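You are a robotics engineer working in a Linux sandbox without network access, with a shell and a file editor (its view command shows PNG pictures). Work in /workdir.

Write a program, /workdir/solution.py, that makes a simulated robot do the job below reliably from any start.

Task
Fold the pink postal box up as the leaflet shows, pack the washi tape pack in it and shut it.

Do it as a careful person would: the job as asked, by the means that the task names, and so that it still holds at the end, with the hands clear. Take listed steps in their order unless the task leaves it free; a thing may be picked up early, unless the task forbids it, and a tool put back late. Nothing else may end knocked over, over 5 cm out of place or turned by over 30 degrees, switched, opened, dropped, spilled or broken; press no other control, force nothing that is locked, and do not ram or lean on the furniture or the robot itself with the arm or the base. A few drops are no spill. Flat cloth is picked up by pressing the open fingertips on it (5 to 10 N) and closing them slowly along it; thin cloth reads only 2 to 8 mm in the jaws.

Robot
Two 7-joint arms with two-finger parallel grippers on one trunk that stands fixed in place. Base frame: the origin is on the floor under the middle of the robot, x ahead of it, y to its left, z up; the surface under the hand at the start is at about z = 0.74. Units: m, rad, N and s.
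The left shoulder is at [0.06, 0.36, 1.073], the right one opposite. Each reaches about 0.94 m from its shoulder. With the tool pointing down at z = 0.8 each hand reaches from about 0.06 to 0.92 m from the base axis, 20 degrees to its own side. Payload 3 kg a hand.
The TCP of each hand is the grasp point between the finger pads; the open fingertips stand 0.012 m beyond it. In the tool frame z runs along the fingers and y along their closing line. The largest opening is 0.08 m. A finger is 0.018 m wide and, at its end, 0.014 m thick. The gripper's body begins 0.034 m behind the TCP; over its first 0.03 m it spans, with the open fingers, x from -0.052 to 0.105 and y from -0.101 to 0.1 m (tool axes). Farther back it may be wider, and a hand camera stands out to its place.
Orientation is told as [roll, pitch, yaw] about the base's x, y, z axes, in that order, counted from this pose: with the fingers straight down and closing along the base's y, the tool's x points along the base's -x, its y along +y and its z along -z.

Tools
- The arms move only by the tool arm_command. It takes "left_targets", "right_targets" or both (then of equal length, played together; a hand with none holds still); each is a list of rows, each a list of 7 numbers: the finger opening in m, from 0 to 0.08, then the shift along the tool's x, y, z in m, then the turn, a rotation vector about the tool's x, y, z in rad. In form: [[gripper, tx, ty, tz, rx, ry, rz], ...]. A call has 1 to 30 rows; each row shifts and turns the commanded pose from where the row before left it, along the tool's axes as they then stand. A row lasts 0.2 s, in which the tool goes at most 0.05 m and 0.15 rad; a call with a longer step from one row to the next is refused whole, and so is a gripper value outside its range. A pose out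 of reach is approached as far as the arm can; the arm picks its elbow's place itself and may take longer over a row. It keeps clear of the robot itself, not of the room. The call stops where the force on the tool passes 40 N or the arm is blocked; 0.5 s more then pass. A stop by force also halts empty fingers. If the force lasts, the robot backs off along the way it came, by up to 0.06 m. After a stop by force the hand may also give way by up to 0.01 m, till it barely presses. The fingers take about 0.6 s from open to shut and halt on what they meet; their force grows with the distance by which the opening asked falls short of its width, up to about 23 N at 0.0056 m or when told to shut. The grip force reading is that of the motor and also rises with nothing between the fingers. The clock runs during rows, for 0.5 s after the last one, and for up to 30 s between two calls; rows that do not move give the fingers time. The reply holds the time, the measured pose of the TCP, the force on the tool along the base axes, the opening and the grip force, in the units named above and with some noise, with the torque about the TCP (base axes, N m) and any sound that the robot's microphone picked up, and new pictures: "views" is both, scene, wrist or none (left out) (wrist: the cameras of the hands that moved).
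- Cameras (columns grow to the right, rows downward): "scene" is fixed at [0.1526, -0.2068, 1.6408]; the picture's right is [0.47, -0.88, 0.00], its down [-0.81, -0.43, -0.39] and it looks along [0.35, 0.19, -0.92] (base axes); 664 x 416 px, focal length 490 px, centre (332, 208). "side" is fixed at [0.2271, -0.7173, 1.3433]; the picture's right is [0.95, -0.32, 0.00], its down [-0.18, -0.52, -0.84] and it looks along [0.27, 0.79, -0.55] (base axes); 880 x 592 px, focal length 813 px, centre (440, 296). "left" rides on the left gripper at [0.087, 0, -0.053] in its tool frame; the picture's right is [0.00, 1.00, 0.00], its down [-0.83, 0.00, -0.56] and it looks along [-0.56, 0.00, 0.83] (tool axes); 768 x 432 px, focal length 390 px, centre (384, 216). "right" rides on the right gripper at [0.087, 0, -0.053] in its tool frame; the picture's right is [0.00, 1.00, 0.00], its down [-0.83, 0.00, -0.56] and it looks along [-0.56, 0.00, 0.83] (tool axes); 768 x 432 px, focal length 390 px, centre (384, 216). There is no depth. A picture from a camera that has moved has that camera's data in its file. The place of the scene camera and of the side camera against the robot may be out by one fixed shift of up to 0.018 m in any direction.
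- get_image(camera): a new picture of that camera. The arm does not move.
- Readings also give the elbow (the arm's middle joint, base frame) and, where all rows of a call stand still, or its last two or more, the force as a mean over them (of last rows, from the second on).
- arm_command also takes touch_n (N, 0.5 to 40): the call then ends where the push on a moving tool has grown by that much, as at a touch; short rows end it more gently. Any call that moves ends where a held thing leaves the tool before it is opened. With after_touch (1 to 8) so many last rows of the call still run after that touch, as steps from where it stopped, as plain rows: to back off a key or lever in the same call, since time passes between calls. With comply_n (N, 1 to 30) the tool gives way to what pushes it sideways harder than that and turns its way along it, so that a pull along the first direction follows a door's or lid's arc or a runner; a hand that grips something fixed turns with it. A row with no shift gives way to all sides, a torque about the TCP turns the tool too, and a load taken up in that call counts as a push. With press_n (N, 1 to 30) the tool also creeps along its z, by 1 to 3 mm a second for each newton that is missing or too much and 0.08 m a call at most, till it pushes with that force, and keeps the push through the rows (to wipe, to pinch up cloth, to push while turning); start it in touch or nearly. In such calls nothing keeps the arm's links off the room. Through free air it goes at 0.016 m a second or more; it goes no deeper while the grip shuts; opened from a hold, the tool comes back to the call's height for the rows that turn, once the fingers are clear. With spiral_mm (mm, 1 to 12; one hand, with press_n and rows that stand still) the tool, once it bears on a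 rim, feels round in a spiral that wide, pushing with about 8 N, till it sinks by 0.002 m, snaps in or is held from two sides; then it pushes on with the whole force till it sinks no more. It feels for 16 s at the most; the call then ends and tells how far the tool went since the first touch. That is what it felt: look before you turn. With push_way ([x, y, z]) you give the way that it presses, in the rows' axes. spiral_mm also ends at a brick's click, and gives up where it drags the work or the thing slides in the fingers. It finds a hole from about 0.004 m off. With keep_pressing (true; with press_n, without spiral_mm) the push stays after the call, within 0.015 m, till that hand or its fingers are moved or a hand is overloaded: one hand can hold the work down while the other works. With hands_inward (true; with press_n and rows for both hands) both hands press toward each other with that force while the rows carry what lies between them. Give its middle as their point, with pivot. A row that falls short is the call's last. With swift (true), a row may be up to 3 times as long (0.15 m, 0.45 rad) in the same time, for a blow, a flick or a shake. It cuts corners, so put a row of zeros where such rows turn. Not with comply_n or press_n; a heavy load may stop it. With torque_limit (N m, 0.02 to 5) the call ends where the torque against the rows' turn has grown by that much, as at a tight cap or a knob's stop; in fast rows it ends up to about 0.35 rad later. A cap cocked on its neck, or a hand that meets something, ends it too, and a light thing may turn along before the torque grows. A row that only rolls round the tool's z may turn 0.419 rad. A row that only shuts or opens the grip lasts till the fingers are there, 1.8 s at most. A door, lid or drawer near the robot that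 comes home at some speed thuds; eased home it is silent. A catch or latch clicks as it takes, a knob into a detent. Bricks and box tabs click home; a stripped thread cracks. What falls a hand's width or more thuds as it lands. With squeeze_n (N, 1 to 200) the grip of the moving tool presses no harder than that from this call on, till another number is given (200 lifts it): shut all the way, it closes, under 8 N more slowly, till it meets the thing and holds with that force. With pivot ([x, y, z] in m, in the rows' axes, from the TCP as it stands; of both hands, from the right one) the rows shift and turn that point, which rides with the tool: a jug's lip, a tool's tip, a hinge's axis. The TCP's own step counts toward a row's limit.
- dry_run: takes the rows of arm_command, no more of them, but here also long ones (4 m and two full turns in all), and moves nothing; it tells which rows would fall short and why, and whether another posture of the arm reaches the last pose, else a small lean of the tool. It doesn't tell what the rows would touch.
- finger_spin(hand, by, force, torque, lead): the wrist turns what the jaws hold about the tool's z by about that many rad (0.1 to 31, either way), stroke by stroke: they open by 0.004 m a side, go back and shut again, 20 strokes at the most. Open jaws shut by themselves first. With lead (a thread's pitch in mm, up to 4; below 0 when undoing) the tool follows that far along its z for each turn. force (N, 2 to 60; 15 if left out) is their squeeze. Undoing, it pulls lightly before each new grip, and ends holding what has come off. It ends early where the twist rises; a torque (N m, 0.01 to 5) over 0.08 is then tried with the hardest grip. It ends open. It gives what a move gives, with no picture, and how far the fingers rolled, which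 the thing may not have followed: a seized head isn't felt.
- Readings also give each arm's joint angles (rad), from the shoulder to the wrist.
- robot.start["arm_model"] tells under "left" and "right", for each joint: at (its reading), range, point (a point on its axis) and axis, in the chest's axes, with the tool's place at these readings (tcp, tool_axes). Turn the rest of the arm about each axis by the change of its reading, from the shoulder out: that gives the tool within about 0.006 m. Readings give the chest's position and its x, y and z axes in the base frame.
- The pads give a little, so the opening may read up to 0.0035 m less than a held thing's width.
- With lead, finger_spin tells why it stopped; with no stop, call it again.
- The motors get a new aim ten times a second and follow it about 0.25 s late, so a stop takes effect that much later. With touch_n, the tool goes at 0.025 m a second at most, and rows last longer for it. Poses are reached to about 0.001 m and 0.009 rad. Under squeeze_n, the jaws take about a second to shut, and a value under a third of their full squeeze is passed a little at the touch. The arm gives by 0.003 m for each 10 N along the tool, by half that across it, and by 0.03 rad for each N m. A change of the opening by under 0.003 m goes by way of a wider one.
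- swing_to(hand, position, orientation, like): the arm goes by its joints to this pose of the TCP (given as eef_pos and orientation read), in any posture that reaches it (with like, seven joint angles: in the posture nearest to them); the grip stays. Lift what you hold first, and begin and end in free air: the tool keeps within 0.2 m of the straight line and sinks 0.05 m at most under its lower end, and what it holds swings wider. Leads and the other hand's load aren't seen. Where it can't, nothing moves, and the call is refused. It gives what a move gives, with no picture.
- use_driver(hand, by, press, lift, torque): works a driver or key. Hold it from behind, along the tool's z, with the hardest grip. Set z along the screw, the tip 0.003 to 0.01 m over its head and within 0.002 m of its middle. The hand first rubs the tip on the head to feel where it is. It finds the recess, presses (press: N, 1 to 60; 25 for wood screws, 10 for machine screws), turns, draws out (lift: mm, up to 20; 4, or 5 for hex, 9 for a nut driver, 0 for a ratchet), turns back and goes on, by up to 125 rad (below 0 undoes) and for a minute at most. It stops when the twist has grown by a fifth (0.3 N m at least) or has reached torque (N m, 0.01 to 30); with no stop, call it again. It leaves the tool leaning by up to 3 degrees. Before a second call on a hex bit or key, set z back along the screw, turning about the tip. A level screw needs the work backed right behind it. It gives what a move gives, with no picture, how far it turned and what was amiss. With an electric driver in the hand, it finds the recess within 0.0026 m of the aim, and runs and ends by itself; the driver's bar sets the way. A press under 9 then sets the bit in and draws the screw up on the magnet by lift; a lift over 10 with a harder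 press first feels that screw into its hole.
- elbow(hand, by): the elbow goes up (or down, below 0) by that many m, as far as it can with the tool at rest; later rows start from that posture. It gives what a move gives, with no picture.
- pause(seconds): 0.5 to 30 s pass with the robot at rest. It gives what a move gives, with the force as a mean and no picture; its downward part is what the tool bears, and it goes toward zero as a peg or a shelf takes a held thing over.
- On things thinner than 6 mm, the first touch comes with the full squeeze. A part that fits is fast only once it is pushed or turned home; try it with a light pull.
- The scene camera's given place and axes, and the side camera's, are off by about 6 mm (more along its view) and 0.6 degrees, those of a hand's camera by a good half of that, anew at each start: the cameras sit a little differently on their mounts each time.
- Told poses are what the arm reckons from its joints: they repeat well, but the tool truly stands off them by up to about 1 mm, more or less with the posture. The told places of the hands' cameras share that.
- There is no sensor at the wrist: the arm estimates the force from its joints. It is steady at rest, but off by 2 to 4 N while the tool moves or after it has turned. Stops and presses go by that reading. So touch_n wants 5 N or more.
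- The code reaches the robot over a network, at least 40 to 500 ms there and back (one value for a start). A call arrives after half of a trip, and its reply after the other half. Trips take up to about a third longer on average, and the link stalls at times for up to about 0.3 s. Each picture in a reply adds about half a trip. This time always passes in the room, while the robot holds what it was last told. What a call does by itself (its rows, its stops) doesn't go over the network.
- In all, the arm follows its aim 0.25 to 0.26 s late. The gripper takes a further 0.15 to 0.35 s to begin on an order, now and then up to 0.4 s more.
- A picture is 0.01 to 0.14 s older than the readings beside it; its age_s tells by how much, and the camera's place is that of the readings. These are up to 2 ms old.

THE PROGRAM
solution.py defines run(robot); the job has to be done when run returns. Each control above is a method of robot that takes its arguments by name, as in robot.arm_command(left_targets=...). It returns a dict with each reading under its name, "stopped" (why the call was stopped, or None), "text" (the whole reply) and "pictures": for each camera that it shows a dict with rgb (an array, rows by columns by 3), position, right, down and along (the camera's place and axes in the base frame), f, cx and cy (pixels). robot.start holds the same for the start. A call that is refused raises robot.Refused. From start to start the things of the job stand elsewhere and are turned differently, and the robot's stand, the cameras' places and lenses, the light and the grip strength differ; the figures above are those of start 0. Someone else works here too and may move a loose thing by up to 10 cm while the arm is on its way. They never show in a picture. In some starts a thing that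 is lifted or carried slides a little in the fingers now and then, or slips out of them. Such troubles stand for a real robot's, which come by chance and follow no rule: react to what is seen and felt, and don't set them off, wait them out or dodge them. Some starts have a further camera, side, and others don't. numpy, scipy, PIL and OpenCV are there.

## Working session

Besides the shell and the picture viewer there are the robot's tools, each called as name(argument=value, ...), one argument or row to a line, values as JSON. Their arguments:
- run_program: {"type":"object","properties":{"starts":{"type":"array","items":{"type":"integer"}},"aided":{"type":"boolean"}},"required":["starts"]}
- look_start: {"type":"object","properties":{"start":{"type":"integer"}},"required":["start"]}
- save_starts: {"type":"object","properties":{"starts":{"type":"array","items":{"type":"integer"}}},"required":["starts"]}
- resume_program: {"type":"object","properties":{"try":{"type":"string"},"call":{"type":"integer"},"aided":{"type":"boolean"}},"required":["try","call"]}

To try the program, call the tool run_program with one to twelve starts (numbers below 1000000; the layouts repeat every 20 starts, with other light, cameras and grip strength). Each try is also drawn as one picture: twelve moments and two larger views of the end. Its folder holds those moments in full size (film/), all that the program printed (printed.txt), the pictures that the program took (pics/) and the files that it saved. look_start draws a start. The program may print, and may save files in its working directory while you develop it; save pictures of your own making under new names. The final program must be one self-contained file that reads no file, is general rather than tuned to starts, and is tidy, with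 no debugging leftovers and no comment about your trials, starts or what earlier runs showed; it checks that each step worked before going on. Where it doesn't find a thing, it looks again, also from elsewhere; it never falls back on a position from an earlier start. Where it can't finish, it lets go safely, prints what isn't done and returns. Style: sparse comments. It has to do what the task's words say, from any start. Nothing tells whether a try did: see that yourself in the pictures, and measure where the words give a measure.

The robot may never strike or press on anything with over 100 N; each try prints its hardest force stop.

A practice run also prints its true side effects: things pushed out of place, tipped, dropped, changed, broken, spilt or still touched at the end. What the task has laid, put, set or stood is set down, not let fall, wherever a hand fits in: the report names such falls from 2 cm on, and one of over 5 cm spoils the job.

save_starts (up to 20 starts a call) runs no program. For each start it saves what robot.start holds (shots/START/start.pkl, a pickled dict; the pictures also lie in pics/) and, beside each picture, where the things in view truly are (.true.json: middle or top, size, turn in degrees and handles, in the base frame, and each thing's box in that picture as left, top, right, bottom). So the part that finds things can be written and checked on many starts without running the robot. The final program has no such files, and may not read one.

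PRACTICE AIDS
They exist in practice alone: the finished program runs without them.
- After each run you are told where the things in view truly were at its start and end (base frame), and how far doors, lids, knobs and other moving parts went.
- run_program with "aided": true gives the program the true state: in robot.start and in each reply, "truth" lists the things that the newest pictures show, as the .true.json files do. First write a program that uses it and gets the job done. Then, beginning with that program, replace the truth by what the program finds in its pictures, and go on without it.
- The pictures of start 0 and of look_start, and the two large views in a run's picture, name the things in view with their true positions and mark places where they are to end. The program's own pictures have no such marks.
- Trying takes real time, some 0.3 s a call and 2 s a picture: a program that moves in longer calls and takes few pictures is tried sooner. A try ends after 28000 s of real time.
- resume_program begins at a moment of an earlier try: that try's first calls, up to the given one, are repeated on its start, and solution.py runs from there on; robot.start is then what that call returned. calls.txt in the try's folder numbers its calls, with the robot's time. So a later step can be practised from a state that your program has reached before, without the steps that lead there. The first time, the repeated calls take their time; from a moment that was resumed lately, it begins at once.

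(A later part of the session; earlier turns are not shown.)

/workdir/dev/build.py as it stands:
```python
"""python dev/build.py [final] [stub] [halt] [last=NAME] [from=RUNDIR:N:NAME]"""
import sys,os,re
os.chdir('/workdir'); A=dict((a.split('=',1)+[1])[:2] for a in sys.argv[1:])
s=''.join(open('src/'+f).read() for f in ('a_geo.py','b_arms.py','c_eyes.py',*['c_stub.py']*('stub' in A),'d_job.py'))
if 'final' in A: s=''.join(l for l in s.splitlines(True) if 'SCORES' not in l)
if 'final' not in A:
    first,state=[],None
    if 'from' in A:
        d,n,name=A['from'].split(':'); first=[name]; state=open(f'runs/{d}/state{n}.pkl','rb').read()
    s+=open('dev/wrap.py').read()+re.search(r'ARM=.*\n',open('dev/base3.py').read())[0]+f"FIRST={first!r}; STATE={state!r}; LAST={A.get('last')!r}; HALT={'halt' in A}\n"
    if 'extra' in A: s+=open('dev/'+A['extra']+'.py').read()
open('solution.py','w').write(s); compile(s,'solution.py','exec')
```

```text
truly, at the end (base frame, m): pink postal box middle [0.432, -0.075, 0.741], turned -74.0 degrees; pink postal box inside top [0.436, -0.074, 0.742], turned -74.0 degrees; pink postal box right wall top middle [0.456, -0.16, 0.789], turned to 89.1 degrees (shut 90.0, open 0.0); pink postal box left wall top middle [0.407, 0.01, 0.789], turned to 87.1 degrees (shut 90.0, open 0.0); pink postal box right outer wall middle [0.457, -0.162, 0.765], turned to 89.5 degrees (shut 90.0, open 0.0); pink postal box left outer wall middle [0.407, 0.013, 0.765], turned to 89.4 degrees (shut 90.0, open 0.0); pink postal box left back ear middle [0.437, 0.019, 0.764], turned to 89.5 degrees (shut 90.0, open 0.0); pink postal box right back ear middle [0.486, -0.152, 0.764], turned to 89.5 degrees (shut 90.0, open 0.0); pink postal box right inner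 wall middle [0.456, -0.158, 0.766], turned to 91.2 degrees (shut 90.0, open 0.0); pink postal box left lid wing middle [0.408, 0.003, 0.772], turned to 95.0 degrees (shut 90.0, open 0.0); pink postal box right lid wing middle [0.453, -0.152, 0.772], turned to 97.4 degrees (shut 90.0, open 0.0); pink postal box left inner wall middle [0.408, 0.008, 0.766], turned to 92.0 degrees (shut 90.0, open 0.0); pink postal box right front ear middle [0.427, -0.169, 0.764], turned to 89.5 degrees (shut 90.0, open 0.0); pink postal box left front ear middle [0.378, 0.002, 0.764], turned to 89.5 degrees (shut 90.0, open 0.0); pink postal box lid middle [0.433, -0.075, 0.789], turned to 90.1 degrees (shut 90.0, open 0.0); pink postal box back wall middle [0.483, -0.06, 0.765], turned to 89.8 degrees (shut 90.0, open 0.0)
truly, parts that move: pink postal box left inner wall turns from 90 (shut) to 0 (open) degrees: 0 at the start, 0 to 109.2 on the way, 92 at the end; pink postal box left wall top turns from 90 (shut) to 0 (open) degrees: 0 at the start, -0.1 to 88.8 on the way, 87.1 at the end; pink postal box left outer wall turns from 90 (shut) to 0 (open) degrees: -0 at the start, -1.4 to 90.5 on the way, 89.4 at the end; pink postal box left back ear turns from 90 (shut) to 0 (open) degrees: 0 at the start, -33.7 to 147.5 on the way, 89.5 at the end; pink postal box left front ear turns from 90 (shut) to 0 (open) degrees: -0 at the start, -12.2 to 152.6 on the way, 89.5 at the end; pink postal box right inner wall turns from 90 (shut) to 0 (open) degrees: -0 at the start, -0 to 106.8 on the way, 91.2 at the end; pink postal box right wall top turns from 90 (shut) to 0 (open) degrees: -0 at the start, -0.1 to 94.5 on the way, 89.1 at the end; pink postal box right front ear turns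 from 90 (shut) to 0 (open) degrees: -0 at the start, -12.2 to 153.5 on the way, 89.5 at the end
sliding the blank: stopped in row 3 (left hand): the force on the tool passed its limit at 40 N (the readings are from after the stop); the commanded pose is now the measured one
The box is folded, packed and shut.

start 104: the program ran to its end; ended at 811 s after 388 calls; force stops 1, the hardest at 40 N; side effects: none; picture: runs/087_start104/film.png
truly, at the start (base frame, m): pink postal box middle [0.369, -0.101, 0.741], turned -89.0 degrees; washi tape pack middle [0.583, 0.094, 0.75], turned 95.0 degrees; pink postal box inside top [0.373, -0.101, 0.742], turned -89.0 degrees; pink postal box right lid wing middle [0.527, -0.198, 0.741], turned to 0.0 degrees (shut 90.0, open 0.0); pink postal box left lid wing middle [0.523, 0.002, 0.741], turned to 0.0 degrees (shut 90.0, open 0.0); pink postal box left back ear middle [0.442, 0.012, 0.741], turned to 0.0 degrees (shut 90.0, open 0.0); pink postal box right back ear middle [0.447, -0.211, 0.741], turned to 0.0 degrees (shut 90.0, open 0.0); leaflet middle [0.784, -0.115, 0.873], turned -90.0 degrees; pink postal box left inner wall middle [0.365, 0.066, 0.741], turned to 0.0 degrees (shut 90.0, open 0.0); pink postal box left wall top middle [0.366, 0.04, 0.741], turned to 0.0 degrees (shut 90.0, open 0.0); pink postal box tuck flap middle [0.596, -0.096, 0.741], turned to -0.0 degrees (shut 90.0, open 0.0); pink postal box lid middle [0.523, -0.098, 0.741], turned to -0.0 degrees (shut 90.0, open 0.0); pink postal box left outer wall middle [0.366, 0.014, 0.741], turned to 0.0 degrees (shut 90.0, open 0.0); pink postal box right inner wall middle [0.373, -0.268, 0.741], turned to 0.0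 degrees (shut 90.0, open 0.0); pink postal box right wall top middle [0.372, -0.242, 0.741], turned to 0.0 degrees (shut 90.0, open 0.0); pink postal box right outer wall middle [0.372, -0.216, 0.741], turned to 0.0 degrees (shut 90.0, open 0.0)
truly, at the end (base frame, m): pink postal box middle [0.397, -0.042, 0.741], turned -76.0 degrees; washi tape pack middle [0.398, -0.041, 0.752], turned 104.0 degrees; pink postal box inside top [0.4, -0.041, 0.742], turned -76.0 degrees; pink postal box left wall top middle [0.375, 0.045, 0.789], turned to 86.9 degrees (shut 90.0, open 0.0); pink postal box right wall top middle [0.418, -0.128, 0.789], turned to 88.6 degrees (shut 90.0, open 0.0); pink postal box left back ear middle [0.405, 0.052, 0.764], turned to 89.4 degrees (shut 90.0, open 0.0); pink postal box left outer wall middle [0.375, 0.047, 0.765], turned to 89.4 degrees (shut 90.0, open 0.0); pink postal box right outer wall middle [0.418, -0.13, 0.765], turned to 89.5 degrees (shut 90.0, open 0.0); pink postal box right back ear middle [0.448, -0.12, 0.764], turned to 89.5 degrees (shut 90.0, open 0.0); pink postal box left lid wing middle [0.377, 0.037, 0.772], turned to 95.1 degrees (shut 90.0, open 0.0); pink postal box left inner wall middle [0.376, 0.042, 0.766], turned to 92.3 degrees (shut 90.0, open 0.0); pink postal box right inner wall middle [0.417, -0.125, 0.766], turned to 91.5 degrees (shut 90.0, open 0.0); pink postal box right lid wing middle [0.416, -0.119, 0.772], turned to 98.1 degrees (shut 90.0, open 0.0); pink postal box right front ear middle [0.388, -0.135, 0.764], turned to 89.5 degrees (shut 90.0, open 0.0); pink postal box left front ear middle [0.346, 0.037, 0.764], turned to 89.5 degrees (shut 90.0, open 0.0); pink postal box lid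 middle [0.399, -0.041, 0.789], turned to 91.4 degrees (shut 90.0, open 0.0)
truly, parts that move: pink postal box right lid wing turns from 90 (shut) to 0 (open) degrees: 0 at the start, -0.7 to 167.5 on the way, 98.1 at the end; pink postal box left lid wing turns from 90 (shut) to 0 (open) degrees: 0 at the start, -0.3 to 161.6 on the way, 95.1 at the end; pink postal box left back ear turns from 90 (shut) to 0 (open) degrees: 0 at the start, -27.6 to 148.8 on the way, 89.4 at the end; pink postal box right back ear turns from 90 (shut) to 0 (open) degrees: 0 at the start, -27.6 to 149.5 on the way, 89.5 at the end; pink postal box left inner wall turns from 90 (shut) to 0 (open) degrees: 0 at the start, 0 to 109.4 on the way, 92.3 at the end; pink postal box left wall top turns from 90 (shut) to 0 (open) degrees: 0 at the start, 0 to 88.3 on the way, 86.9 at the end; pink postal box tuck flap turns from 90 (shut) to 0 (open) degrees: -0 at the start, -0 to 130.3 on the way, 87.8 at the end; pink postal box lid turns from 90 (shut) to 0 (open) degrees: -0 at the start, -110.1 to 91.4 on the way, 91.4 at the end
folding the front wall: stopped in row 8 (right hand): the force on the tool passed its limit at 40 N (the readings are from after the stop); the commanded pose is now the measured one
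folding the front wall: not done yet
The box is folded, packed and shut.

start 105: the program ran to its end; ended at 897 s after 436 calls; force stops 1, the hardest at 40 N; side effects: none; picture: runs/087_start105/film.png
truly, at the start (base frame, m): pink postal box middle [0.348, -0.098, 0.741], turned -78.0 degrees; washi tape pack middle [0.541, 0.051, 0.751], turned -25.0 degrees; pink postal box inside top [0.352, -0.097, 0.742], turned -78.0 degrees; leaflet middle [0.734, -0.155, 0.873], turned -88.0 degrees; pink postal box right lid wing middle [0.522, -0.162, 0.741], turned to 0.0 degrees (shut 90.0, open 0.0); pink postal box right back ear middle [0.446, -0.191, 0.741], turned to -0.0 degrees (shut 90.0, open 0.0); pink postal box right inner wall middle [0.384, -0.261, 0.741], turned to -0.0 degrees (shut 90.0, open 0.0); pink postal box right wall top middle [0.378, -0.236, 0.741], turned to -0.0 degrees (shut 90.0, open 0.0); pink postal box right outer wall middle [0.373, -0.21, 0.741], turned to -0.0 degrees (shut 90.0, open 0.0); pink postal box left lid wing middle [0.479, 0.033, 0.741], turned to -0.0 degrees (shut 90.0, open 0.0); letter peg middle [0.48, -0.55, 0.767], turned -90.0 degrees; pink postal box tuck flap middle [0.57, -0.05, 0.741], turned to -0.0 degrees (shut 90.0, open 0.0); pink postal box lid middle [0.498, -0.065, 0.741], turned to -0.0 degrees (shut 90.0, open 0.0); letter peg middle [0.425, -0.55, 0.767], turned -90.0 degrees; pink postal box back wall middle [0.424, -0.081, 0.741], turned to 0.0 degrees (shut 90.0, open 0.0); pink postal box right front ear middle [0.298, -0.223, 0.741], turned to -0.0 degrees (shut 90.0, open 0.0)
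truly, at the end (base frame, m): pink postal box middle [0.361, -0.077, 0.741], turned -75.0 degrees; washi tape pack middle [0.363, -0.08, 0.752], turned -75.0 degrees; pink postal box inside top [0.365, -0.076, 0.742], turned -75.0 degrees; pink postal box left wall top middle [0.337, 0.009, 0.789], turned to 85.9 degrees (shut 90.0, open 0.0); pink postal box left back ear middle [0.368, 0.017, 0.764], turned to 89.4 degrees (shut 90.0, open 0.0); pink postal box right wall top middle [0.385, -0.163, 0.789], turned to 90.3 degrees (shut 90.0, open 0.0); pink postal box left lid wing middle [0.34, 0.001, 0.772], turned to 94.6 degrees (shut 90.0, open 0.0); pink postal box left outer wall middle [0.337, 0.011, 0.765], turned to 89.4 degrees (shut 90.0, open 0.0); pink postal box left inner wall middle [0.338, 0.006, 0.766], turned to 93.2 degrees (shut 90.0, open 0.0); pink postal box right outer wall middle [0.385, -0.165, 0.765], turned to 89.5 degrees (shut 90.0, open 0.0); pink postal box right lid wing middle [0.383, -0.156, 0.772], turned to 92.9 degrees (shut 90.0, open 0.0); pink postal box right back ear middle [0.415, -0.154, 0.764], turned to 89.4 degrees (shut 90.0, open 0.0); pink postal box right inner wall middle [0.384, -0.16, 0.765], turned to 89.9 degrees (shut 90.0, open 0.0); pink postal box right front ear middle [0.355, -0.171, 0.764], turned to 89.5 degrees (shut 90.0, open 0.0); pink postal box left front ear middle [0.308, 0.0, 0.764], turned to 89.5 degrees (shut 90.0, open 0.0); pink postal box lid middle [0.364, -0.076, 0.789], turned to 91.5 degrees (shut 90.0, open 0.0)
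truly, parts that move: pink postal box right lid wing turns from 90 (shut) to 0 (open) degrees: 0 at the start, -1.6 to 159.1 on the way, 92.9 at the end; pink postal box right back ear turns from 90 (shut) to 0 (open) degrees: -0 at the start, -33.4 to 149.9 on the way, 89.4 at the end; pink postal box right inner wall turns from 90 (shut) to 0 (open) degrees: -0 at the start, -0 to 103.4 on the way, 89.9 at the end; pink postal box right wall top turns from 90 (shut) to 0 (open) degrees: -0 at the start, -0 to 92.9 on the way, 90.3 at the end; pink postal box right outer wall turns from 90 (shut) to 0 (open) degrees: -0 at the start, -0 to 90.5 on the way, 89.5 at the end; pink postal box left lid wing turns from 90 (shut) to 0 (open) degrees: -0 at the start, -0.2 to 161.2 on the way, 94.6 at the end; pink postal box tuck flap turns from 90 (shut) to 0 (open) degrees: -0 at the start, -0 to 132 on the way, 87.7 at the end; pink postal box lid turns from 90 (shut) to 0 (open) degrees: -0 at the start, -111.8 to 91.5 on the way, 91.5 at the end
finding the box and the pack: the flat blank isn't seen
finding the box and the pack: not done yet
folding the front wall: stopped in row 10 (right hand): the force on the tool passed its limit at 40 N (the readings are from after the stop); the commanded pose is now the measured one
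folding the front wall: not done yet
The box is folded, packed and shut.

start 106: the program ran to its end; ended at 641 s after 370 calls; force stops 0; side effects: none; picture: runs/087_start106/film.png
truly, at the start (base frame, m): pink postal box middle [0.345, -0.104, 0.741], turned -89.0 degrees; washi tape pack middle [0.536, 0.048, 0.751], turned -167.0 degrees; pink postal box inside top [0.349, -0.103, 0.742], turned -89.0 degrees; pink postal box left lid wing middle [0.498, 0.0, 0.741], turned to -0.0 degrees (shut 90.0, open 0.0); pink postal box right lid wing middle [0.503, -0.2, 0.741], turned to 0.0 degrees (shut 90.0, open 0.0); leaflet middle [0.735, -0.12, 0.873], turned -88.0 degrees; pink postal box left back ear middle [0.418, 0.01, 0.741], turned to 0.0 degrees (shut 90.0, open 0.0); pink postal box right back ear middle [0.424, -0.213, 0.741], turned to 0.0 degrees (shut 90.0, open 0.0); pink postal box tuck flap middle [0.572, -0.098, 0.741], turned to 0.0 degrees (shut 90.0, open 0.0); pink postal box left inner wall middle [0.341, 0.064, 0.741], turned to 0.0 degrees (shut 90.0, open 0.0); letter peg middle [0.48, -0.55, 0.767], turned -90.0 degrees; pink postal box lid middle [0.499, -0.1, 0.741], turned to 0.0 degrees (shut 90.0, open 0.0); pink postal box left wall top middle [0.341, 0.038, 0.741], turned to 0.0 degrees (shut 90.0, open 0.0); pink postal box right inner wall middle [0.349, -0.271, 0.741], turned to 0.0 degrees (shut 90.0, open 0.0); pink postal box left outer wall middle [0.342, 0.011, 0.741], turned to 0.0 degrees (shut 90.0, open 0.0); pink postal box right wall top middle [0.348, -0.245, 0.741], turned to 0.0 degrees (shut 90.0, open 0.0)
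truly, at the end (base frame, m): pink postal box middle [0.36, -0.075, 0.741], turned -76.0 degrees; washi tape pack middle [0.36, -0.074, 0.752], turned 104.0 degrees; pink postal box inside top [0.364, -0.074, 0.742], turned -76.0 degrees; pink postal box left wall top middle [0.338, 0.011, 0.789], turned to 86.4 degrees (shut 90.0, open 0.0); pink postal box left back ear middle [0.368, 0.018, 0.764], turned to 89.5 degrees (shut 90.0, open 0.0); pink postal box right wall top middle [0.382, -0.161, 0.789], turned to 89.0 degrees (shut 90.0, open 0.0); pink postal box left outer wall middle [0.338, 0.013, 0.765], turned to 89.4 degrees (shut 90.0, open 0.0); pink postal box left lid wing middle [0.34, 0.003, 0.771], turned to 93.7 degrees (shut 90.0, open 0.0); pink postal box left inner wall middle [0.339, 0.008, 0.766], turned to 92.7 degrees (shut 90.0, open 0.0); pink postal box right outer wall middle [0.382, -0.164, 0.765], turned to 89.5 degrees (shut 90.0, open 0.0); pink postal box right back ear middle [0.412, -0.154, 0.764], turned to 89.5 degrees (shut 90.0, open 0.0); pink postal box right lid wing middle [0.38, -0.154, 0.771], turned to 94.7 degrees (shut 90.0, open 0.0); pink postal box right inner wall middle [0.381, -0.159, 0.766], turned to 91.0 degrees (shut 90.0, open 0.0); pink postal box left front ear middle [0.309, 0.003, 0.764], turned to 89.5 degrees (shut 90.0, open 0.0); pink postal box right front ear middle [0.352, -0.169, 0.764], turned to 89.5 degrees (shut 90.0, open 0.0); pink postal box lid middle [0.362, -0.075, 0.789], turned to 90.9 degrees (shut 90.0, open 0.0)
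truly, parts that move: pink postal box left lid wing turns from 90 (shut) to 0 (open) degrees: -0 at the start, -0.1 to 160.6 on the way, 93.7 at the end; pink postal box right lid wing turns from 90 (shut) to 0 (open) degrees: 0 at the start, -1.2 to 162.4 on the way, 94.7 at the end; pink postal box left back ear turns from 90 (shut) to 0 (open) degrees: 0 at the start, -37.8 to 149.4 on the way, 89.5 at the end; pink postal box right back ear turns from 90 (shut) to 0 (open) degrees: 0 at the start, -35.9 to 152.6 on the way, 89.5 at the end; pink postal box tuck flap turns from 90 (shut) to 0 (open) degrees: 0 at the start, 0 to 130.5 on the way, 88.4 at the end; pink postal box left inner wall turns from 90 (shut) to 0 (open) degrees: 0 at the start, 0 to 108.9 on the way, 92.7 at the end; pink postal box lid turns from 90 (shut) to 0 (open) degrees: 0 at the start, -112.4 to 91 on the way, 90.9 at the end; pink postal box left wall top turns from 90 (shut) to 0 (open) degrees: 0 at the start, 0 to 88 on the way, 86.4 at the end
The box is folded, packed and shut.

start 107: the program ran to its end; ended at 743 s after 411 calls; force stops 1, the hardest at 40 N; side effects: none; picture: runs/087_start107/film.png
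truly, at the start (base frame, m): pink postal box middle [0.362, 0.055, 0.741], turned -87.0 degrees; washi tape pack middle [0.508, 0.138, 0.752], turned -86.0 degrees; pink postal box inside top [0.365, 0.055, 0.742], turned -87.0 degrees; leaflet middle [0.734, -0.065, 0.873], turned -90.0 degrees; pink postal box right lid wing middle [0.523, -0.036, 0.741], turned to 0.0 degrees (shut 90.0, open 0.0); pink postal box left lid wing middle [0.512, 0.163, 0.741], turned to -0.0 degrees (shut 90.0, open 0.0); pink postal box tuck flap middle [0.588, 0.067, 0.741], turned to 0.0 degrees (shut 90.0, open 0.0); pink postal box left back ear middle [0.431, 0.171, 0.741], turned to 0.0 degrees (shut 90.0, open 0.0); pink postal box right back ear middle [0.443, -0.052, 0.741], turned to 0.0 degrees (shut 90.0, open 0.0); pink postal box lid middle [0.515, 0.063, 0.741], turned to 0.0 degrees (shut 90.0, open 0.0); pink postal box left inner wall middle [0.353, 0.222, 0.741], turned to -0.0 degrees (shut 90.0, open 0.0); pink postal box left wall top middle [0.354, 0.196, 0.741], turned to -0.0 degrees (shut 90.0, open 0.0); pink postal box left outer wall middle [0.355, 0.17, 0.741], turned to 0.0 degrees (shut 90.0, open 0.0); pink postal box right inner wall middle [0.37, -0.112, 0.741], turned to -0.0 degrees (shut 90.0, open 0.0); pink postal box back wall middle [0.439, 0.059, 0.741], turned to -0.0 degrees (shut 90.0, open 0.0); pink postal box right wall top middle [0.369, -0.086, 0.741], turned to -0.0 degrees (shut 90.0, open 0.0)
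truly, at the end (base frame, m): pink postal box middle [0.356, -0.042, 0.741], turned -75.0 degrees; washi tape pack middle [0.355, -0.041, 0.752], turned -75.0 degrees; pink postal box inside top [0.36, -0.041, 0.742], turned -75.0 degrees; pink postal box left wall top middle [0.333, 0.044, 0.789], turned to 86.8 degrees (shut 90.0, open 0.0); pink postal box right wall top middle [0.379, -0.128, 0.789], turned to 89.2 degrees (shut 90.0, open 0.0); pink postal box left back ear middle [0.363, 0.052, 0.764], turned to 89.4 degrees (shut 90.0, open 0.0); pink postal box left outer wall middle [0.333, 0.046, 0.765], turned to 89.4 degrees (shut 90.0, open 0.0); pink postal box right outer wall middle [0.379, -0.13, 0.765], turned to 89.5 degrees (shut 90.0, open 0.0); pink postal box left lid wing middle [0.336, 0.037, 0.771], turned to 93.7 degrees (shut 90.0, open 0.0); pink postal box right back ear middle [0.409, -0.12, 0.764], turned to 89.4 degrees (shut 90.0, open 0.0); pink postal box left inner wall middle [0.334, 0.041, 0.766], turned to 92.4 degrees (shut 90.0, open 0.0); pink postal box right lid wing middle [0.377, -0.12, 0.771], turned to 94.1 degrees (shut 90.0, open 0.0); pink postal box right inner wall middle [0.378, -0.125, 0.766], turned to 91.0 degrees (shut 90.0, open 0.0); pink postal box right front ear middle [0.349, -0.135, 0.764], turned to 89.5 degrees (shut 90.0, open 0.0); pink postal box left front ear middle [0.304, 0.036, 0.764], turned to 89.5 degrees (shut 90.0, open 0.0); pink postal box back wall middle [0.408, -0.028, 0.765], turned to 88.1 degrees (shut 90.0, open 0.0)
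truly, parts that move: pink postal box right lid wing turns from 90 (shut) to 0 (open) degrees: 0 at the start, -1.4 to 162.1 on the way, 94.1 at the end; pink postal box left lid wing turns from 90 (shut) to 0 (open) degrees: -0 at the start, -0.1 to 160.4 on the way, 93.7 at the end; pink postal box tuck flap turns from 90 (shut) to 0 (open) degrees: 0 at the start, 0 to 132.3 on the way, 86.7 at the end; pink postal box left back ear turns from 90 (shut) to 0 (open) degrees: 0 at the start, -33 to 149.7 on the way, 89.4 at the end; pink postal box right back ear turns from 90 (shut) to 0 (open) degrees: 0 at the start, -33 to 150.6 on the way, 89.4 at the end; pink postal box lid turns from 90 (shut) to 0 (open) degrees: 0 at the start, -111.2 to 92.5 on the way, 92.5 at the end; pink postal box left inner wall turns from 90 (shut) to 0 (open) degrees: -0 at the start, -0 to 114.5 on the way, 92.4 at the end; pink postal box left wall top turns from 90 (shut) to 0 (open) degrees: -0 at the start, -0 to 88.5 on the way, 86.8 at the end
The box is folded, packed and shut.

start 108: the program ran to its end; ended at 680 s after 378 calls; force stops 0; side effects: none; picture: runs/087_start108/film.png
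truly, at the start (base frame, m): pink postal box middle [0.379, -0.09, 0.741], turned -134.0 degrees; washi tape pack middle [0.532, 0.106, 0.75], turned 148.0 degrees; pink postal box inside top [0.382, -0.092, 0.742], turned -134.0 degrees; pink postal box tuck flap middle [0.543, -0.247, 0.741], turned to -0.0 degrees (shut 90.0, open 0.0); letter peg middle [0.48, -0.5, 0.767], turned -90.0 degrees; pink postal box right lid wing middle [0.423, -0.27, 0.741], turned to 0.0 degrees (shut 90.0, open 0.0); pink postal box lid middle [0.491, -0.196, 0.741], turned to -0.0 degrees (shut 90.0, open 0.0); letter rack middle [0.425, -0.5, 0.75], turned -90.0 degrees; letter peg middle [0.37, -0.5, 0.767], turned -90.0 degrees; pink postal box right back ear middle [0.357, -0.223, 0.741], turned to 0.0 degrees (shut 90.0, open 0.0); pink postal box left inner wall middle [0.495, 0.031, 0.741], turned to 0.0 degrees (shut 90.0, open 0.0); pink postal box back wall middle [0.435, -0.143, 0.741], turned to -0.0 degrees (shut 90.0, open 0.0); pink postal box left lid wing middle [0.561, -0.125, 0.741], turned to 0.0 degrees (shut 90.0, open 0.0); pink postal box left wall top middle [0.477, 0.012, 0.741], turned to 0.0 degrees (shut 90.0, open 0.0); leaflet middle [0.729, -0.096, 0.873], turned -89.0 degrees; pink postal box left front ear middle [0.402, 0.043, 0.741], turned to -0.0 degrees (shut 90.0, open 0.0)
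truly, at the end (base frame, m): pink postal box middle [0.358, -0.04, 0.741], turned -75.0 degrees; washi tape pack middle [0.357, -0.042, 0.752], turned 105.0 degrees; pink postal box inside top [0.362, -0.039, 0.742], turned -75.0 degrees; pink postal box left wall top middle [0.336, 0.045, 0.789], turned to 86.6 degrees (shut 90.0, open 0.0); pink postal box right wall top middle [0.381, -0.126, 0.789], turned to 89.7 degrees (shut 90.0, open 0.0); pink postal box left back ear middle [0.365, 0.053, 0.763], turned to 89.5 degrees (shut 90.0, open 0.0); pink postal box right outer wall middle [0.381, -0.128, 0.765], turned to 89.5 degrees (shut 90.0, open 0.0); pink postal box left outer wall middle [0.335, 0.048, 0.765], turned to 89.4 degrees (shut 90.0, open 0.0); pink postal box left lid wing middle [0.336, 0.038, 0.771], turned to 93.9 degrees (shut 90.0, open 0.0); pink postal box left inner wall middle [0.336, 0.043, 0.766], turned to 92.6 degrees (shut 90.0, open 0.0); pink postal box right inner wall middle [0.38, -0.124, 0.766], turned to 90.7 degrees (shut 90.0, open 0.0); pink postal box right lid wing middle [0.377, -0.118, 0.771], turned to 97.6 degrees (shut 90.0, open 0.0); pink postal box left front ear middle [0.306, 0.038, 0.764], turned to 89.5 degrees (shut 90.0, open 0.0); pink postal box back wall middle [0.41, -0.027, 0.765], turned to 90.4 degrees (shut 90.0, open 0.0); pink postal box lid middle [0.359, -0.04, 0.789], turned to 89.8 degrees (shut 90.0, open 0.0); pink postal box tuck flap middle [0.308, -0.054, 0.768], turned to 89.7 degrees (shut 90.0, open 0.0)
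truly, parts that move: pink postal box tuck flap turns from 90 (shut) to 0 (open) degrees: -0 at the start, -0 to 130.5 on the way, 89.7 at the end; pink postal box right lid wing turns from 90 (shut) to 0 (open) degrees: 0 at the start, -1.1 to 167.5 on the way, 97.6 at the end; pink postal box lid turns from 90 (shut) to 0 (open) degrees: -0 at the start, -111.6 to 89.8 on the way, 89.8 at the end; pink postal box right back ear turns from 90 (shut) to 0 (open) degrees: 0 at the start, -34.5 to 150.1 on the way, 89.5 at the end; pink postal box left inner wall turns from 90 (shut) to 0 (open) degrees: 0 at the start, 0 to 108.6 on the way, 92.6 at the end; pink postal box back wall turns from 90 (shut) to 0 (open) degrees: -0 at the start, -0 to 154 on the way, 90.4 at the end; pink postal box left lid wing turns from 90 (shut) to 0 (open) degrees: 0 at the start, -0.1 to 160.6 on the way, 93.9 at the end; pink postal box left wall top turns from 90 (shut) to 0 (open) degrees: 0 at the start, 0 to 88.5 on the way, 86.6 at the end
moving the pack aside: the left hand has lost its grip
moving the pack aside: not done yet
The box is folded, packed and shut.

start 109: the program ran to its end; ended at 639 s after 365 calls; force stops 0; side effects: none; picture: runs/087_start109/film.png
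truly, at the start (base frame, m): pink postal box middle [0.339, -0.023, 0.741], turned -88.0 degrees; washi tape pack middle [0.55, 0.141, 0.75], turned 139.0 degrees; pink postal box inside top [0.343, -0.023, 0.742], turned -88.0 degrees; pink postal box left lid wing middle [0.492, 0.082, 0.741], turned to 0.0 degrees (shut 90.0, open 0.0); pink postal box left back ear middle [0.411, 0.091, 0.741], turned to 0.0 degrees (shut 90.0, open 0.0); pink postal box right lid wing middle [0.498, -0.118, 0.741], turned to 0.0 degrees (shut 90.0, open 0.0); pink postal box left inner wall middle [0.333, 0.144, 0.741], turned to 0.0 degrees (shut 90.0, open 0.0); pink postal box right back ear middle [0.419, -0.132, 0.741], turned to 0.0 degrees (shut 90.0, open 0.0); letter peg middle [0.48, -0.45, 0.767], turned -90.0 degrees; pink postal box left wall top middle [0.334, 0.118, 0.741], turned to 0.0 degrees (shut 90.0, open 0.0); letter peg middle [0.425, -0.45, 0.767], turned -90.0 degrees; pink postal box right inner wall middle [0.344, -0.19, 0.741], turned to 0.0 degrees (shut 90.0, open 0.0); leaflet middle [0.734, -0.065, 0.873], turned -90.0 degrees; pink postal box left outer wall middle [0.335, 0.092, 0.741], turned to 0.0 degrees (shut 90.0, open 0.0); pink postal box right wall top middle [0.344, -0.164, 0.741], turned to 0.0 degrees (shut 90.0, open 0.0); pink postal box tuck flap middle [0.566, -0.015, 0.741], turned to -0.0 degrees (shut 90.0, open 0.0)
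truly, at the end (base frame, m): pink postal box middle [0.359, -0.04, 0.741], turned -75.0 degrees; washi tape pack middle [0.358, -0.04, 0.752], turned 105.0 degrees; pink postal box inside top [0.363, -0.039, 0.742], turned -75.0 degrees; pink postal box left wall top middle [0.336, 0.046, 0.789], turned to 86.9 degrees (shut 90.0, open 0.0); pink postal box right wall top middle [0.381, -0.126, 0.789], turned to 89.3 degrees (shut 90.0, open 0.0); pink postal box left back ear middle [0.366, 0.053, 0.764], turned to 89.4 degrees (shut 90.0, open 0.0); pink postal box left outer wall middle [0.336, 0.048, 0.765], turned to 89.4 degrees (shut 90.0, open 0.0); pink postal box left lid wing middle [0.339, 0.039, 0.771], turned to 93.1 degrees (shut 90.0, open 0.0); pink postal box left inner wall middle [0.337, 0.043, 0.766], turned to 92.2 degrees (shut 90.0, open 0.0); pink postal box right outer wall middle [0.382, -0.128, 0.765], turned to 89.4 degrees (shut 90.0, open 0.0); pink postal box right back ear middle [0.411, -0.118, 0.764], turned to 89.4 degrees (shut 90.0, open 0.0); pink postal box right lid wing middle [0.38, -0.118, 0.771], turned to 95.0 degrees (shut 90.0, open 0.0); pink postal box right inner wall middle [0.381, -0.124, 0.766], turned to 90.6 degrees (shut 90.0, open 0.0); pink postal box right front ear middle [0.352, -0.134, 0.763], turned to 89.5 degrees (shut 90.0, open 0.0); pink postal box left front ear middle [0.307, 0.038, 0.763], turned to 89.5 degrees (shut 90.0, open 0.0); pink postal box back wall middle [0.411, -0.026, 0.765], turned to 88.3 degrees (shut 90.0, open 0.0)
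truly, parts that move: pink postal box left lid wing turns from 90 (shut) to 0 (open) degrees: 0 at the start, -0.2 to 159.7 on the way, 93.1 at the end; pink postal box left back ear turns from 90 (shut) to 0 (open) degrees: 0 at the start, -36.8 to 146.6 on the way, 89.4 at the end; pink postal box right lid wing turns from 90 (shut) to 0 (open) degrees: 0 at the start, -0.9 to 162.9 on the way, 95 at the end; pink postal box left inner wall turns from 90 (shut) to 0 (open) degrees: 0 at the start, -0.1 to 108.3 on the way, 92.2 at the end; pink postal box right back ear turns from 90 (shut) to 0 (open) degrees: 0 at the start, -36.2 to 149 on the way, 89.4 at the end; pink postal box left wall top turns from 90 (shut) to 0 (open) degrees: 0 at the start, -0.2 to 88.9 on the way, 86.9 at the end; pink postal box right inner wall turns from 90 (shut) to 0 (open) degrees: 0 at the start, 0 to 106.3 on the way, 90.6 at the end; pink postal box left outer wall turns from 90 (shut) to 0 (open) degrees: 0 at the start, -0.5 to 90.5 on the way, 89.4 at the end
The box is folded, packed and shut.

start 110: the program ran to its end; ended at 1070 s after 543 calls; force stops 1, the hardest at 45 N; side effects: none; picture: runs/087_start110/film.png
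truly, at the start (base frame, m): pink postal box middle [0.424, -0.123, 0.741], turned -102.0 degrees; washi tape pack middle [0.556, 0.122, 0.75], turned -12.0 degrees; pink postal box inside top [0.428, -0.124, 0.742], turned -102.0 degrees; pink postal box left inner wall middle [0.459, 0.04, 0.741], turned to 0.0 degrees (shut 90.0, open 0.0); letter peg middle [0.525, -0.5, 0.767], turned -90.0 degrees; letter peg middle [0.58, -0.5, 0.767], turned -90.0 degrees; pink postal box left wall top middle [0.454, 0.015, 0.741], turned to 0.0 degrees (shut 90.0, open 0.0); pink postal box left back ear middle [0.522, -0.03, 0.741], turned to 0.0 degrees (shut 90.0, open 0.0); letter peg middle [0.47, -0.5, 0.767], turned -90.0 degrees; pink postal box right lid wing middle [0.555, -0.254, 0.741], turned to 0.0 degrees (shut 90.0, open 0.0); pink postal box left lid wing middle [0.598, -0.058, 0.741], turned to 0.0 degrees (shut 90.0, open 0.0); pink postal box right back ear middle [0.474, -0.248, 0.741], turned to 0.0 degrees (shut 90.0, open 0.0); pink postal box left outer wall middle [0.448, -0.011, 0.741], turned to 0.0 degrees (shut 90.0, open 0.0); letter rack middle [0.525, -0.5, 0.75], turned -90.0 degrees; pink postal box right inner wall middle [0.388, -0.286, 0.741], turned to 0.0 degrees (shut 90.0, open 0.0); pink postal box right wall top middle [0.394, -0.261, 0.741], turned to 0.0 degrees (shut 90.0, open 0.0)
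truly, at the end (base frame, m): pink postal box middle [0.43, -0.17, 0.741], turned -90.0 degrees; washi tape pack middle [0.665, 0.129, 0.75], turned 0.0 degrees; pink postal box inside top [0.434, -0.17, 0.742], turned -90.0 degrees; pink postal box right front ear middle [0.398, -0.26, 0.765], turned to 85.7 degrees (shut 90.0, open 0.0); pink postal box front wall middle [0.375, -0.17, 0.765], turned to 86.3 degrees (shut 90.0, open 0.0); pink postal box right back ear middle [0.466, -0.26, 0.768], turned to 85.6 degrees (shut 90.0, open 0.0); pink postal box right outer wall middle [0.43, -0.285, 0.741], turned to 0.6 degrees (shut 90.0, open 0.0); pink postal box back wall middle [0.489, -0.17, 0.764], turned to 77.1 degrees (shut 90.0, open 0.0); pink postal box right wall top middle [0.43, -0.311, 0.742], turned to 1.1 degrees (shut 90.0, open 0.0); pink postal box left front ear middle [0.399, -0.079, 0.765], turned to 85.4 degrees (shut 90.0, open 0.0); pink postal box right inner wall middle [0.43, -0.337, 0.743], turned to 1.1 degrees (shut 90.0, open 0.0); pink postal box right lid wing middle [0.548, -0.27, 0.8], turned to -0.2 degrees (shut 90.0, open 0.0); pink postal box lid middle [0.546, -0.17, 0.799], turned to -64.4 degrees (shut 90.0, open 0.0); pink postal box left inner wall middle [0.431, -0.037, 0.777], turned to 62.7 degrees (shut 90.0, open 0.0); pink postal box left back ear middle [0.467, -0.079, 0.768], turned to 84.0 degrees (shut 90.0, open 0.0); pink postal box left lid wing middle [0.548, -0.07, 0.8], turned to -0.0 degrees (shut 90.0, open 0.0)
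truly, parts that move: pink postal box left inner wall turns from 90 (shut) to 0 (open) degrees: 0 at the start, 0 to 114.5 on the way, 62.7 at the end; pink postal box left wall top turns from 90 (shut) to 0 (open) degrees: 0 at the start, 0 to 75.2 on the way, 35.8 at the end; pink postal box left back ear turns from 90 (shut) to 0 (open) degrees: 0 at the start, -38 to 149 on the way, 84 at the end; pink postal box right lid wing turns from 90 (shut) to 0 (open) degrees: 0 at the start, -1 to 1.6 on the way, -0.2 at the end; pink postal box left lid wing turns from 90 (shut) to 0 (open) degrees: 0 at the start, 0 to 0.1 on the way, -0 at the end; pink postal box right back ear turns from 90 (shut) to 0 (open) degrees: 0 at the start, -35.6 to 152 on the way, 85.6 at the end; pink postal box left outer wall turns from 90 (shut) to 0 (open) degrees: 0 at the start, -0.8 to 90.6 on the way, 12.4 at the end; pink postal box right inner wall turns from 90 (shut) to 0 (open) degrees: 0 at the start, 0 to 1.3 on the way, 1.1 at the end
moving the pack aside: the left hand has missed its grip
moving the pack aside: not done yet
locking the left side wall: stopped in row 13 (left hand): the force on the tool passed its limit at 45 N (the readings are from after the stop); the commanded pose is now the measured one
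locking the left side wall: not done yet
locking the left side wall: not done yet
locking the left side wall: not done yet
locking the left side wall: not done yet
locking the left side wall: not done yet
locking the left side wall: not done yet
locking the left side wall: not done yet
locking the left side wall: not done yet
locking the left side wall: not done yet
Not done: locking the left side wall, locking the right side wall, folding the right lid wing, folding the left lid wing, packing the washi tape, folding the tuck flap and the lid up, shutting the lid.
```

```bash
cd /workdir; ls runs/087_start102 runs/087_start102/pics | head -30; grep -n -i "stop" runs/087_start102/calls.txt | cut -c1-250 | head; sed -n 1,3p runs/087_start102/calls.txt | cut -c1-200;  grep -n -i "stop" runs/087_start110/calls.txt | cut -c1-250 | head
```

```text
runs/087_start102:
calls.txt
film
film.png
pics
printed.txt
solution.py

runs/087_start102/pics:
000_left.json
000_left.png
000_right.json
000_right.png
000_scene.json
000_scene.png
000_side.json
000_side.png
001_scene.json
001_scene.png
002_left.json
002_left.png
003_right.json
003_right.png
007_scene.json
007_scene.png
012_scene.json
012_scene.png
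013_left.json
013_left.png
014_right.json
1 0.3 s get_image
2 0.9 s get_image
3 1.5 s get_image
```

```bash
cd /workdir && cp solution.py dev/final_v1.py && python dev/build.py "last=locking the left" && sed -n 205,250p runs/087_start102/calls.txt | tr '\n' ';'; ls runs/087_start102/pics | grep png | tr '\n' ' ' | cut -c1-3000
```

```text
205 442.3 s arm_command;206 444.4 s arm_command;207 446.5 s arm_command;208 450.4 s arm_command;209 452.0 s arm_command;210 453.7 s arm_command;211 455.4 s arm_command;212 456.9 s arm_command;213 459.0 s arm_command;214 465.4 s swing_to;215 469.8 s swing_to;216 470.1 s get_image;217 470.8 s get_image;218 471.4 s get_image;219 478.2 s swing_to;220 478.8 s get_image;221 479.4 s get_image;222 480.0 s get_image;223 482.7 s arm_command;224 484.7 s arm_command;225 485.2 s get_image;226 485.8 s get_image;227 486.6 s get_image;228 487.2 s get_image;229 488.2 s get_image;230 488.8 s get_image;231 494.3 s swing_to;232 494.8 s get_image;233 495.4 s get_image;234 501.0 s swing_to;235 503.1 s arm_command;236 505.4 s arm_command;237 507.9 s arm_command;238 510.2 s arm_command;239 511.8 s arm_command;240 513.9 s arm_command;241 516.1 s arm_command;242 519.6 s arm_command;243 522.0 s arm_command;244 523.1 s arm_command;245 529.2 s arm_command;246 530.3 s arm_command;247 536.4 s arm_command;248 537.6 s arm_command;249 543.7 s arm_command;250 544.8 s arm_command;000_left.png 000_right.png 000_scene.png 000_side.png 001_scene.png 002_left.png 003_right.png 007_scene.png 012_scene.png 013_left.png 014_right.png 018_scene.png 019_left.png 020_right.png 021_scene.png 022_left.png 023_scene.png 024_left.png 029_scene.png 030_left.png 035_scene.png 036_left.png 042_scene.png 043_left.png 047_scene.png 048_left.png 049_right.png 056_scene.png 057_left.png 058_right.png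 076_scene.png 077_left.png 081_scene.png 082_left.png 083_right.png 087_scene.png 088_left.png 089_right.png 092_scene.png 093_left.png 107_scene.png 108_left.png 109_right.png 111_scene.png 112_left.png 113_right.png 117_scene.png 118_right.png 135_scene.png 136_right.png 140_scene.png 141_left.png 142_right.png 147_scene.png 148_right.png 156_scene.png 157_right.png 158_scene.png 159_right.png 167_scene.png 168_right.png 173_scene.png 174_left.png 175_right.png 180_scene.png 181_left.png 182_scene.png 183_left.png 184_scene.png 185_left.png 187_scene.png 188_left.png 196_scene.png 197_left.png 198_scene.png 199_left.png 200_scene.png 201_left.png 202_scene.png 203_left.png 205_scene.png 206_left.png 214_scene.png 215_left.png 216_scene.png 217_left.png 218_scene.png 219_left.png 220_scene.png 221_left.png 223_scene.png 224_left.png 242_scene.png 243_left.png 244_right.png 246_scene.png 247_left.png 248_right.png 251_scene.png 252_left.png 253_scene.png 254_left.png 255_scene.png 256_left.png 258_scene.png 259_left.png 295_scene.png 296_left.png 297_right.png 299_scene.png 300_left.png 301_right.png 304_scene.png 305_left.png 306_scene.png 307_left.png 308_scene.png 309_left.png 311_scene.png 312_left.png 347_scene.png 348_left.png 349_right.png 351_scene.png 352_left.png 353_right.png 356_scene.png 357_left.png 358_scene.png 359_left.png 360_scene.png 361_left.png 363_scene.png 364_left.png 399_scene.png 400_left.png 401_right.png 403_scene.png 404_left.png 405_right.png 408_scene.png 409_left.png 410_scene.png 411_left.png 412_scene.png 413_left.png 415_scene.png 416_left.png 450_scene.png 451_left.png 452_right.png 
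```

run_program(
  starts=[102,110],
  aided=true,
)

```text
start 102: the program ran to its end; ended at 473 s after 218 calls; force stops 0; side effects: post box front is still touched; picture: runs/088_start102/film.png
truly, at the start (base frame, m): pink postal box middle [0.377, -0.158, 0.741], turned -78.0 degrees; washi tape pack middle [0.524, 0.111, 0.75], turned 158.0 degrees; pink postal box inside top [0.381, -0.158, 0.742], turned -78.0 degrees; pink postal box left lid wing middle [0.51, -0.028, 0.741], turned to 0.0 degrees (shut 90.0, open 0.0); pink postal box left back ear middle [0.429, -0.034, 0.741], turned to 0.0 degrees (shut 90.0, open 0.0); pink postal box left inner wall middle [0.343, 0.005, 0.741], turned to 0.0 degrees (shut 90.0, open 0.0); pink postal box left wall top middle [0.348, -0.02, 0.741], turned to 0.0 degrees (shut 90.0, open 0.0); pink postal box right lid wing middle [0.551, -0.224, 0.741], turned to 0.0 degrees (shut 90.0, open 0.0); pink postal box right back ear middle [0.475, -0.252, 0.741], turned to 0.0 degrees (shut 90.0, open 0.0); pink postal box left outer wall middle [0.354, -0.046, 0.741], turned to 0.0 degrees (shut 90.0, open 0.0); letter peg middle [0.48, -0.5, 0.767], turned -90.0 degrees; pink postal box right inner wall middle [0.412, -0.322, 0.741], turned to 0.0 degrees (shut 90.0, open 0.0); pink postal box right wall top middle [0.406, -0.297, 0.741], turned to 0.0 degrees (shut 90.0, open 0.0); pink postal box lid middle [0.528, -0.127, 0.741], turned to -0.0 degrees (shut 90.0, open 0.0); pink postal box right outer wall middle [0.401, -0.271, 0.741], turned to 0.0 degrees (shut 90.0, open 0.0); pink postal box back wall middle [0.453, -0.142, 0.741], turned to -0.0 degrees (shut 90.0, open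 0.0)
truly, at the end (base frame, m): pink postal box middle [0.414, -0.172, 0.742], turned -90.0 degrees; washi tape pack middle [0.565, 0.127, 0.75], turned -180.0 degrees; pink postal box inside top [0.418, -0.172, 0.743], turned -90.0 degrees; pink postal box right front ear middle [0.384, -0.262, 0.764], turned to 87.2 degrees (shut 90.0, open 0.0); pink postal box front wall middle [0.361, -0.172, 0.766], turned to 90.0 degrees (shut 90.0, open 0.0); pink postal box right outer wall middle [0.414, -0.287, 0.741], turned to 1.0 degrees (shut 90.0, open 0.0); pink postal box right back ear middle [0.447, -0.262, 0.766], turned to 86.1 degrees (shut 90.0, open 0.0); pink postal box right wall top middle [0.414, -0.313, 0.741], turned to 1.2 degrees (shut 90.0, open 0.0); pink postal box back wall middle [0.47, -0.172, 0.766], turned to 84.0 degrees (shut 90.0, open 0.0); pink postal box right inner wall middle [0.414, -0.339, 0.743], turned to 1.1 degrees (shut 90.0, open 0.0); pink postal box left front ear middle [0.384, -0.083, 0.765], turned to 89.5 degrees (shut 90.0, open 0.0); pink postal box left inner wall middle [0.414, -0.086, 0.768], turned to 91.6 degrees (shut 90.0, open 0.0); pink postal box left wall top middle [0.414, -0.083, 0.791], turned to 87.5 degrees (shut 90.0, open 0.0); pink postal box left outer wall middle [0.414, -0.081, 0.767], turned to 89.4 degrees (shut 90.0, open 0.0); pink postal box right lid wing middle [0.524, -0.272, 0.809], turned to 0.0 degrees (shut 90.0, open 0.0); pink postal box left back ear middle [0.447, -0.083, 0.768], turned to 89.4 degrees (shut 90.0, open 0.0)
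truly, parts that move: pink postal box left lid wing turns from 90 (shut) to 0 (open) degrees: 0 at the start, 0 to 0 on the way, 0 at the end; pink postal box left back ear turns from 90 (shut) to 0 (open) degrees: 0 at the start, -33.3 to 148.8 on the way, 89.4 at the end; pink postal box left inner wall turns from 90 (shut) to 0 (open) degrees: 0 at the start, 0 to 112 on the way, 91.6 at the end; pink postal box left wall top turns from 90 (shut) to 0 (open) degrees: 0 at the start, 0 to 88.9 on the way, 87.5 at the end; pink postal box right lid wing turns from 90 (shut) to 0 (open) degrees: 0 at the start, -1.4 to 1.6 on the way, 0 at the end; pink postal box right back ear turns from 90 (shut) to 0 (open) degrees: 0 at the start, -33.4 to 150.6 on the way, 86.1 at the end; pink postal box left outer wall turns from 90 (shut) to 0 (open) degrees: 0 at the start, 0 to 90.6 on the way, 89.4 at the end; pink postal box right inner wall turns from 90 (shut) to 0 (open) degrees: 0 at the start, 0 to 1.1 on the way, 1.1 at the end

start 110: the program ran to its end; ended at 446 s after 262 calls; force stops 2, the hardest at 40 N; side effects: post box front is still touched; picture: runs/088_start110/film.png
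truly, at the start (base frame, m): pink postal box middle [0.424, -0.123, 0.741], turned -102.0 degrees; washi tape pack middle [0.556, 0.122, 0.75], turned -12.0 degrees; pink postal box inside top [0.428, -0.124, 0.742], turned -102.0 degrees; pink postal box left inner wall middle [0.459, 0.04, 0.741], turned to 0.0 degrees (shut 90.0, open 0.0); letter peg middle [0.525, -0.5, 0.767], turned -90.0 degrees; letter peg middle [0.58, -0.5, 0.767], turned -90.0 degrees; pink postal box left wall top middle [0.454, 0.015, 0.741], turned to 0.0 degrees (shut 90.0, open 0.0); pink postal box left back ear middle [0.522, -0.03, 0.741], turned to 0.0 degrees (shut 90.0, open 0.0); letter peg middle [0.47, -0.5, 0.767], turned -90.0 degrees; pink postal box right lid wing middle [0.555, -0.254, 0.741], turned to 0.0 degrees (shut 90.0, open 0.0); pink postal box left lid wing middle [0.598, -0.058, 0.741], turned to 0.0 degrees (shut 90.0, open 0.0); pink postal box right back ear middle [0.474, -0.248, 0.741], turned to 0.0 degrees (shut 90.0, open 0.0); pink postal box left outer wall middle [0.448, -0.011, 0.741], turned to 0.0 degrees (shut 90.0, open 0.0); letter rack middle [0.525, -0.5, 0.75], turned -90.0 degrees; pink postal box right inner wall middle [0.388, -0.286, 0.741], turned to 0.0 degrees (shut 90.0, open 0.0); pink postal box right wall top middle [0.394, -0.261, 0.741], turned to 0.0 degrees (shut 90.0, open 0.0)
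truly, at the end (base frame, m): pink postal box middle [0.43, -0.169, 0.741], turned -90.0 degrees; washi tape pack middle [0.664, 0.129, 0.75], turned 0.0 degrees; pink postal box inside top [0.434, -0.169, 0.742], turned -90.0 degrees; pink postal box right front ear middle [0.4, -0.259, 0.764], turned to 86.1 degrees (shut 90.0, open 0.0); pink postal box front wall middle [0.376, -0.169, 0.765], turned to 89.7 degrees (shut 90.0, open 0.0); pink postal box right outer wall middle [0.43, -0.284, 0.742], turned to 0.9 degrees (shut 90.0, open 0.0); pink postal box right back ear middle [0.463, -0.259, 0.766], turned to 85.4 degrees (shut 90.0, open 0.0); pink postal box right wall top middle [0.431, -0.31, 0.742], turned to 1.2 degrees (shut 90.0, open 0.0); pink postal box back wall middle [0.486, -0.169, 0.765], turned to 83.9 degrees (shut 90.0, open 0.0); pink postal box right inner wall middle [0.431, -0.336, 0.744], turned to 1.1 degrees (shut 90.0, open 0.0); pink postal box left front ear middle [0.399, -0.081, 0.764], turned to 89.5 degrees (shut 90.0, open 0.0); pink postal box left inner wall middle [0.429, -0.083, 0.766], turned to 91.9 degrees (shut 90.0, open 0.0); pink postal box left wall top middle [0.429, -0.08, 0.79], turned to 87.2 degrees (shut 90.0, open 0.0); pink postal box left outer wall middle [0.429, -0.078, 0.766], turned to 89.4 degrees (shut 90.0, open 0.0); pink postal box left back ear middle [0.462, -0.08, 0.766], turned to 89.4 degrees (shut 90.0, open 0.0); pink postal box right lid wing middle [0.54, -0.268, 0.808], turned to 0.2 degrees (shut 90.0, open 0.0)
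truly, parts that move: pink postal box left inner wall turns from 90 (shut) to 0 (open) degrees: 0 at the start, 0 to 108.2 on the way, 91.9 at the end; pink postal box left wall top turns from 90 (shut) to 0 (open) degrees: 0 at the start, 0 to 88.6 on the way, 87.2 at the end; pink postal box left back ear turns from 90 (shut) to 0 (open) degrees: 0 at the start, -33.4 to 149.4 on the way, 89.4 at the end; pink postal box right lid wing turns from 90 (shut) to 0 (open) degrees: 0 at the start, -0.4 to 1.6 on the way, 0.2 at the end; pink postal box left lid wing turns from 90 (shut) to 0 (open) degrees: 0 at the start, 0 to 0 on the way, 0 at the end; pink postal box right back ear turns from 90 (shut) to 0 (open) degrees: 0 at the start, -33.5 to 151 on the way, 85.4 at the end; pink postal box left outer wall turns from 90 (shut) to 0 (open) degrees: 0 at the start, -0.8 to 90.6 on the way, 89.4 at the end; pink postal box right inner wall turns from 90 (shut) to 0 (open) degrees: 0 at the start, 0 to 1.2 on the way, 1.1 at the end
```

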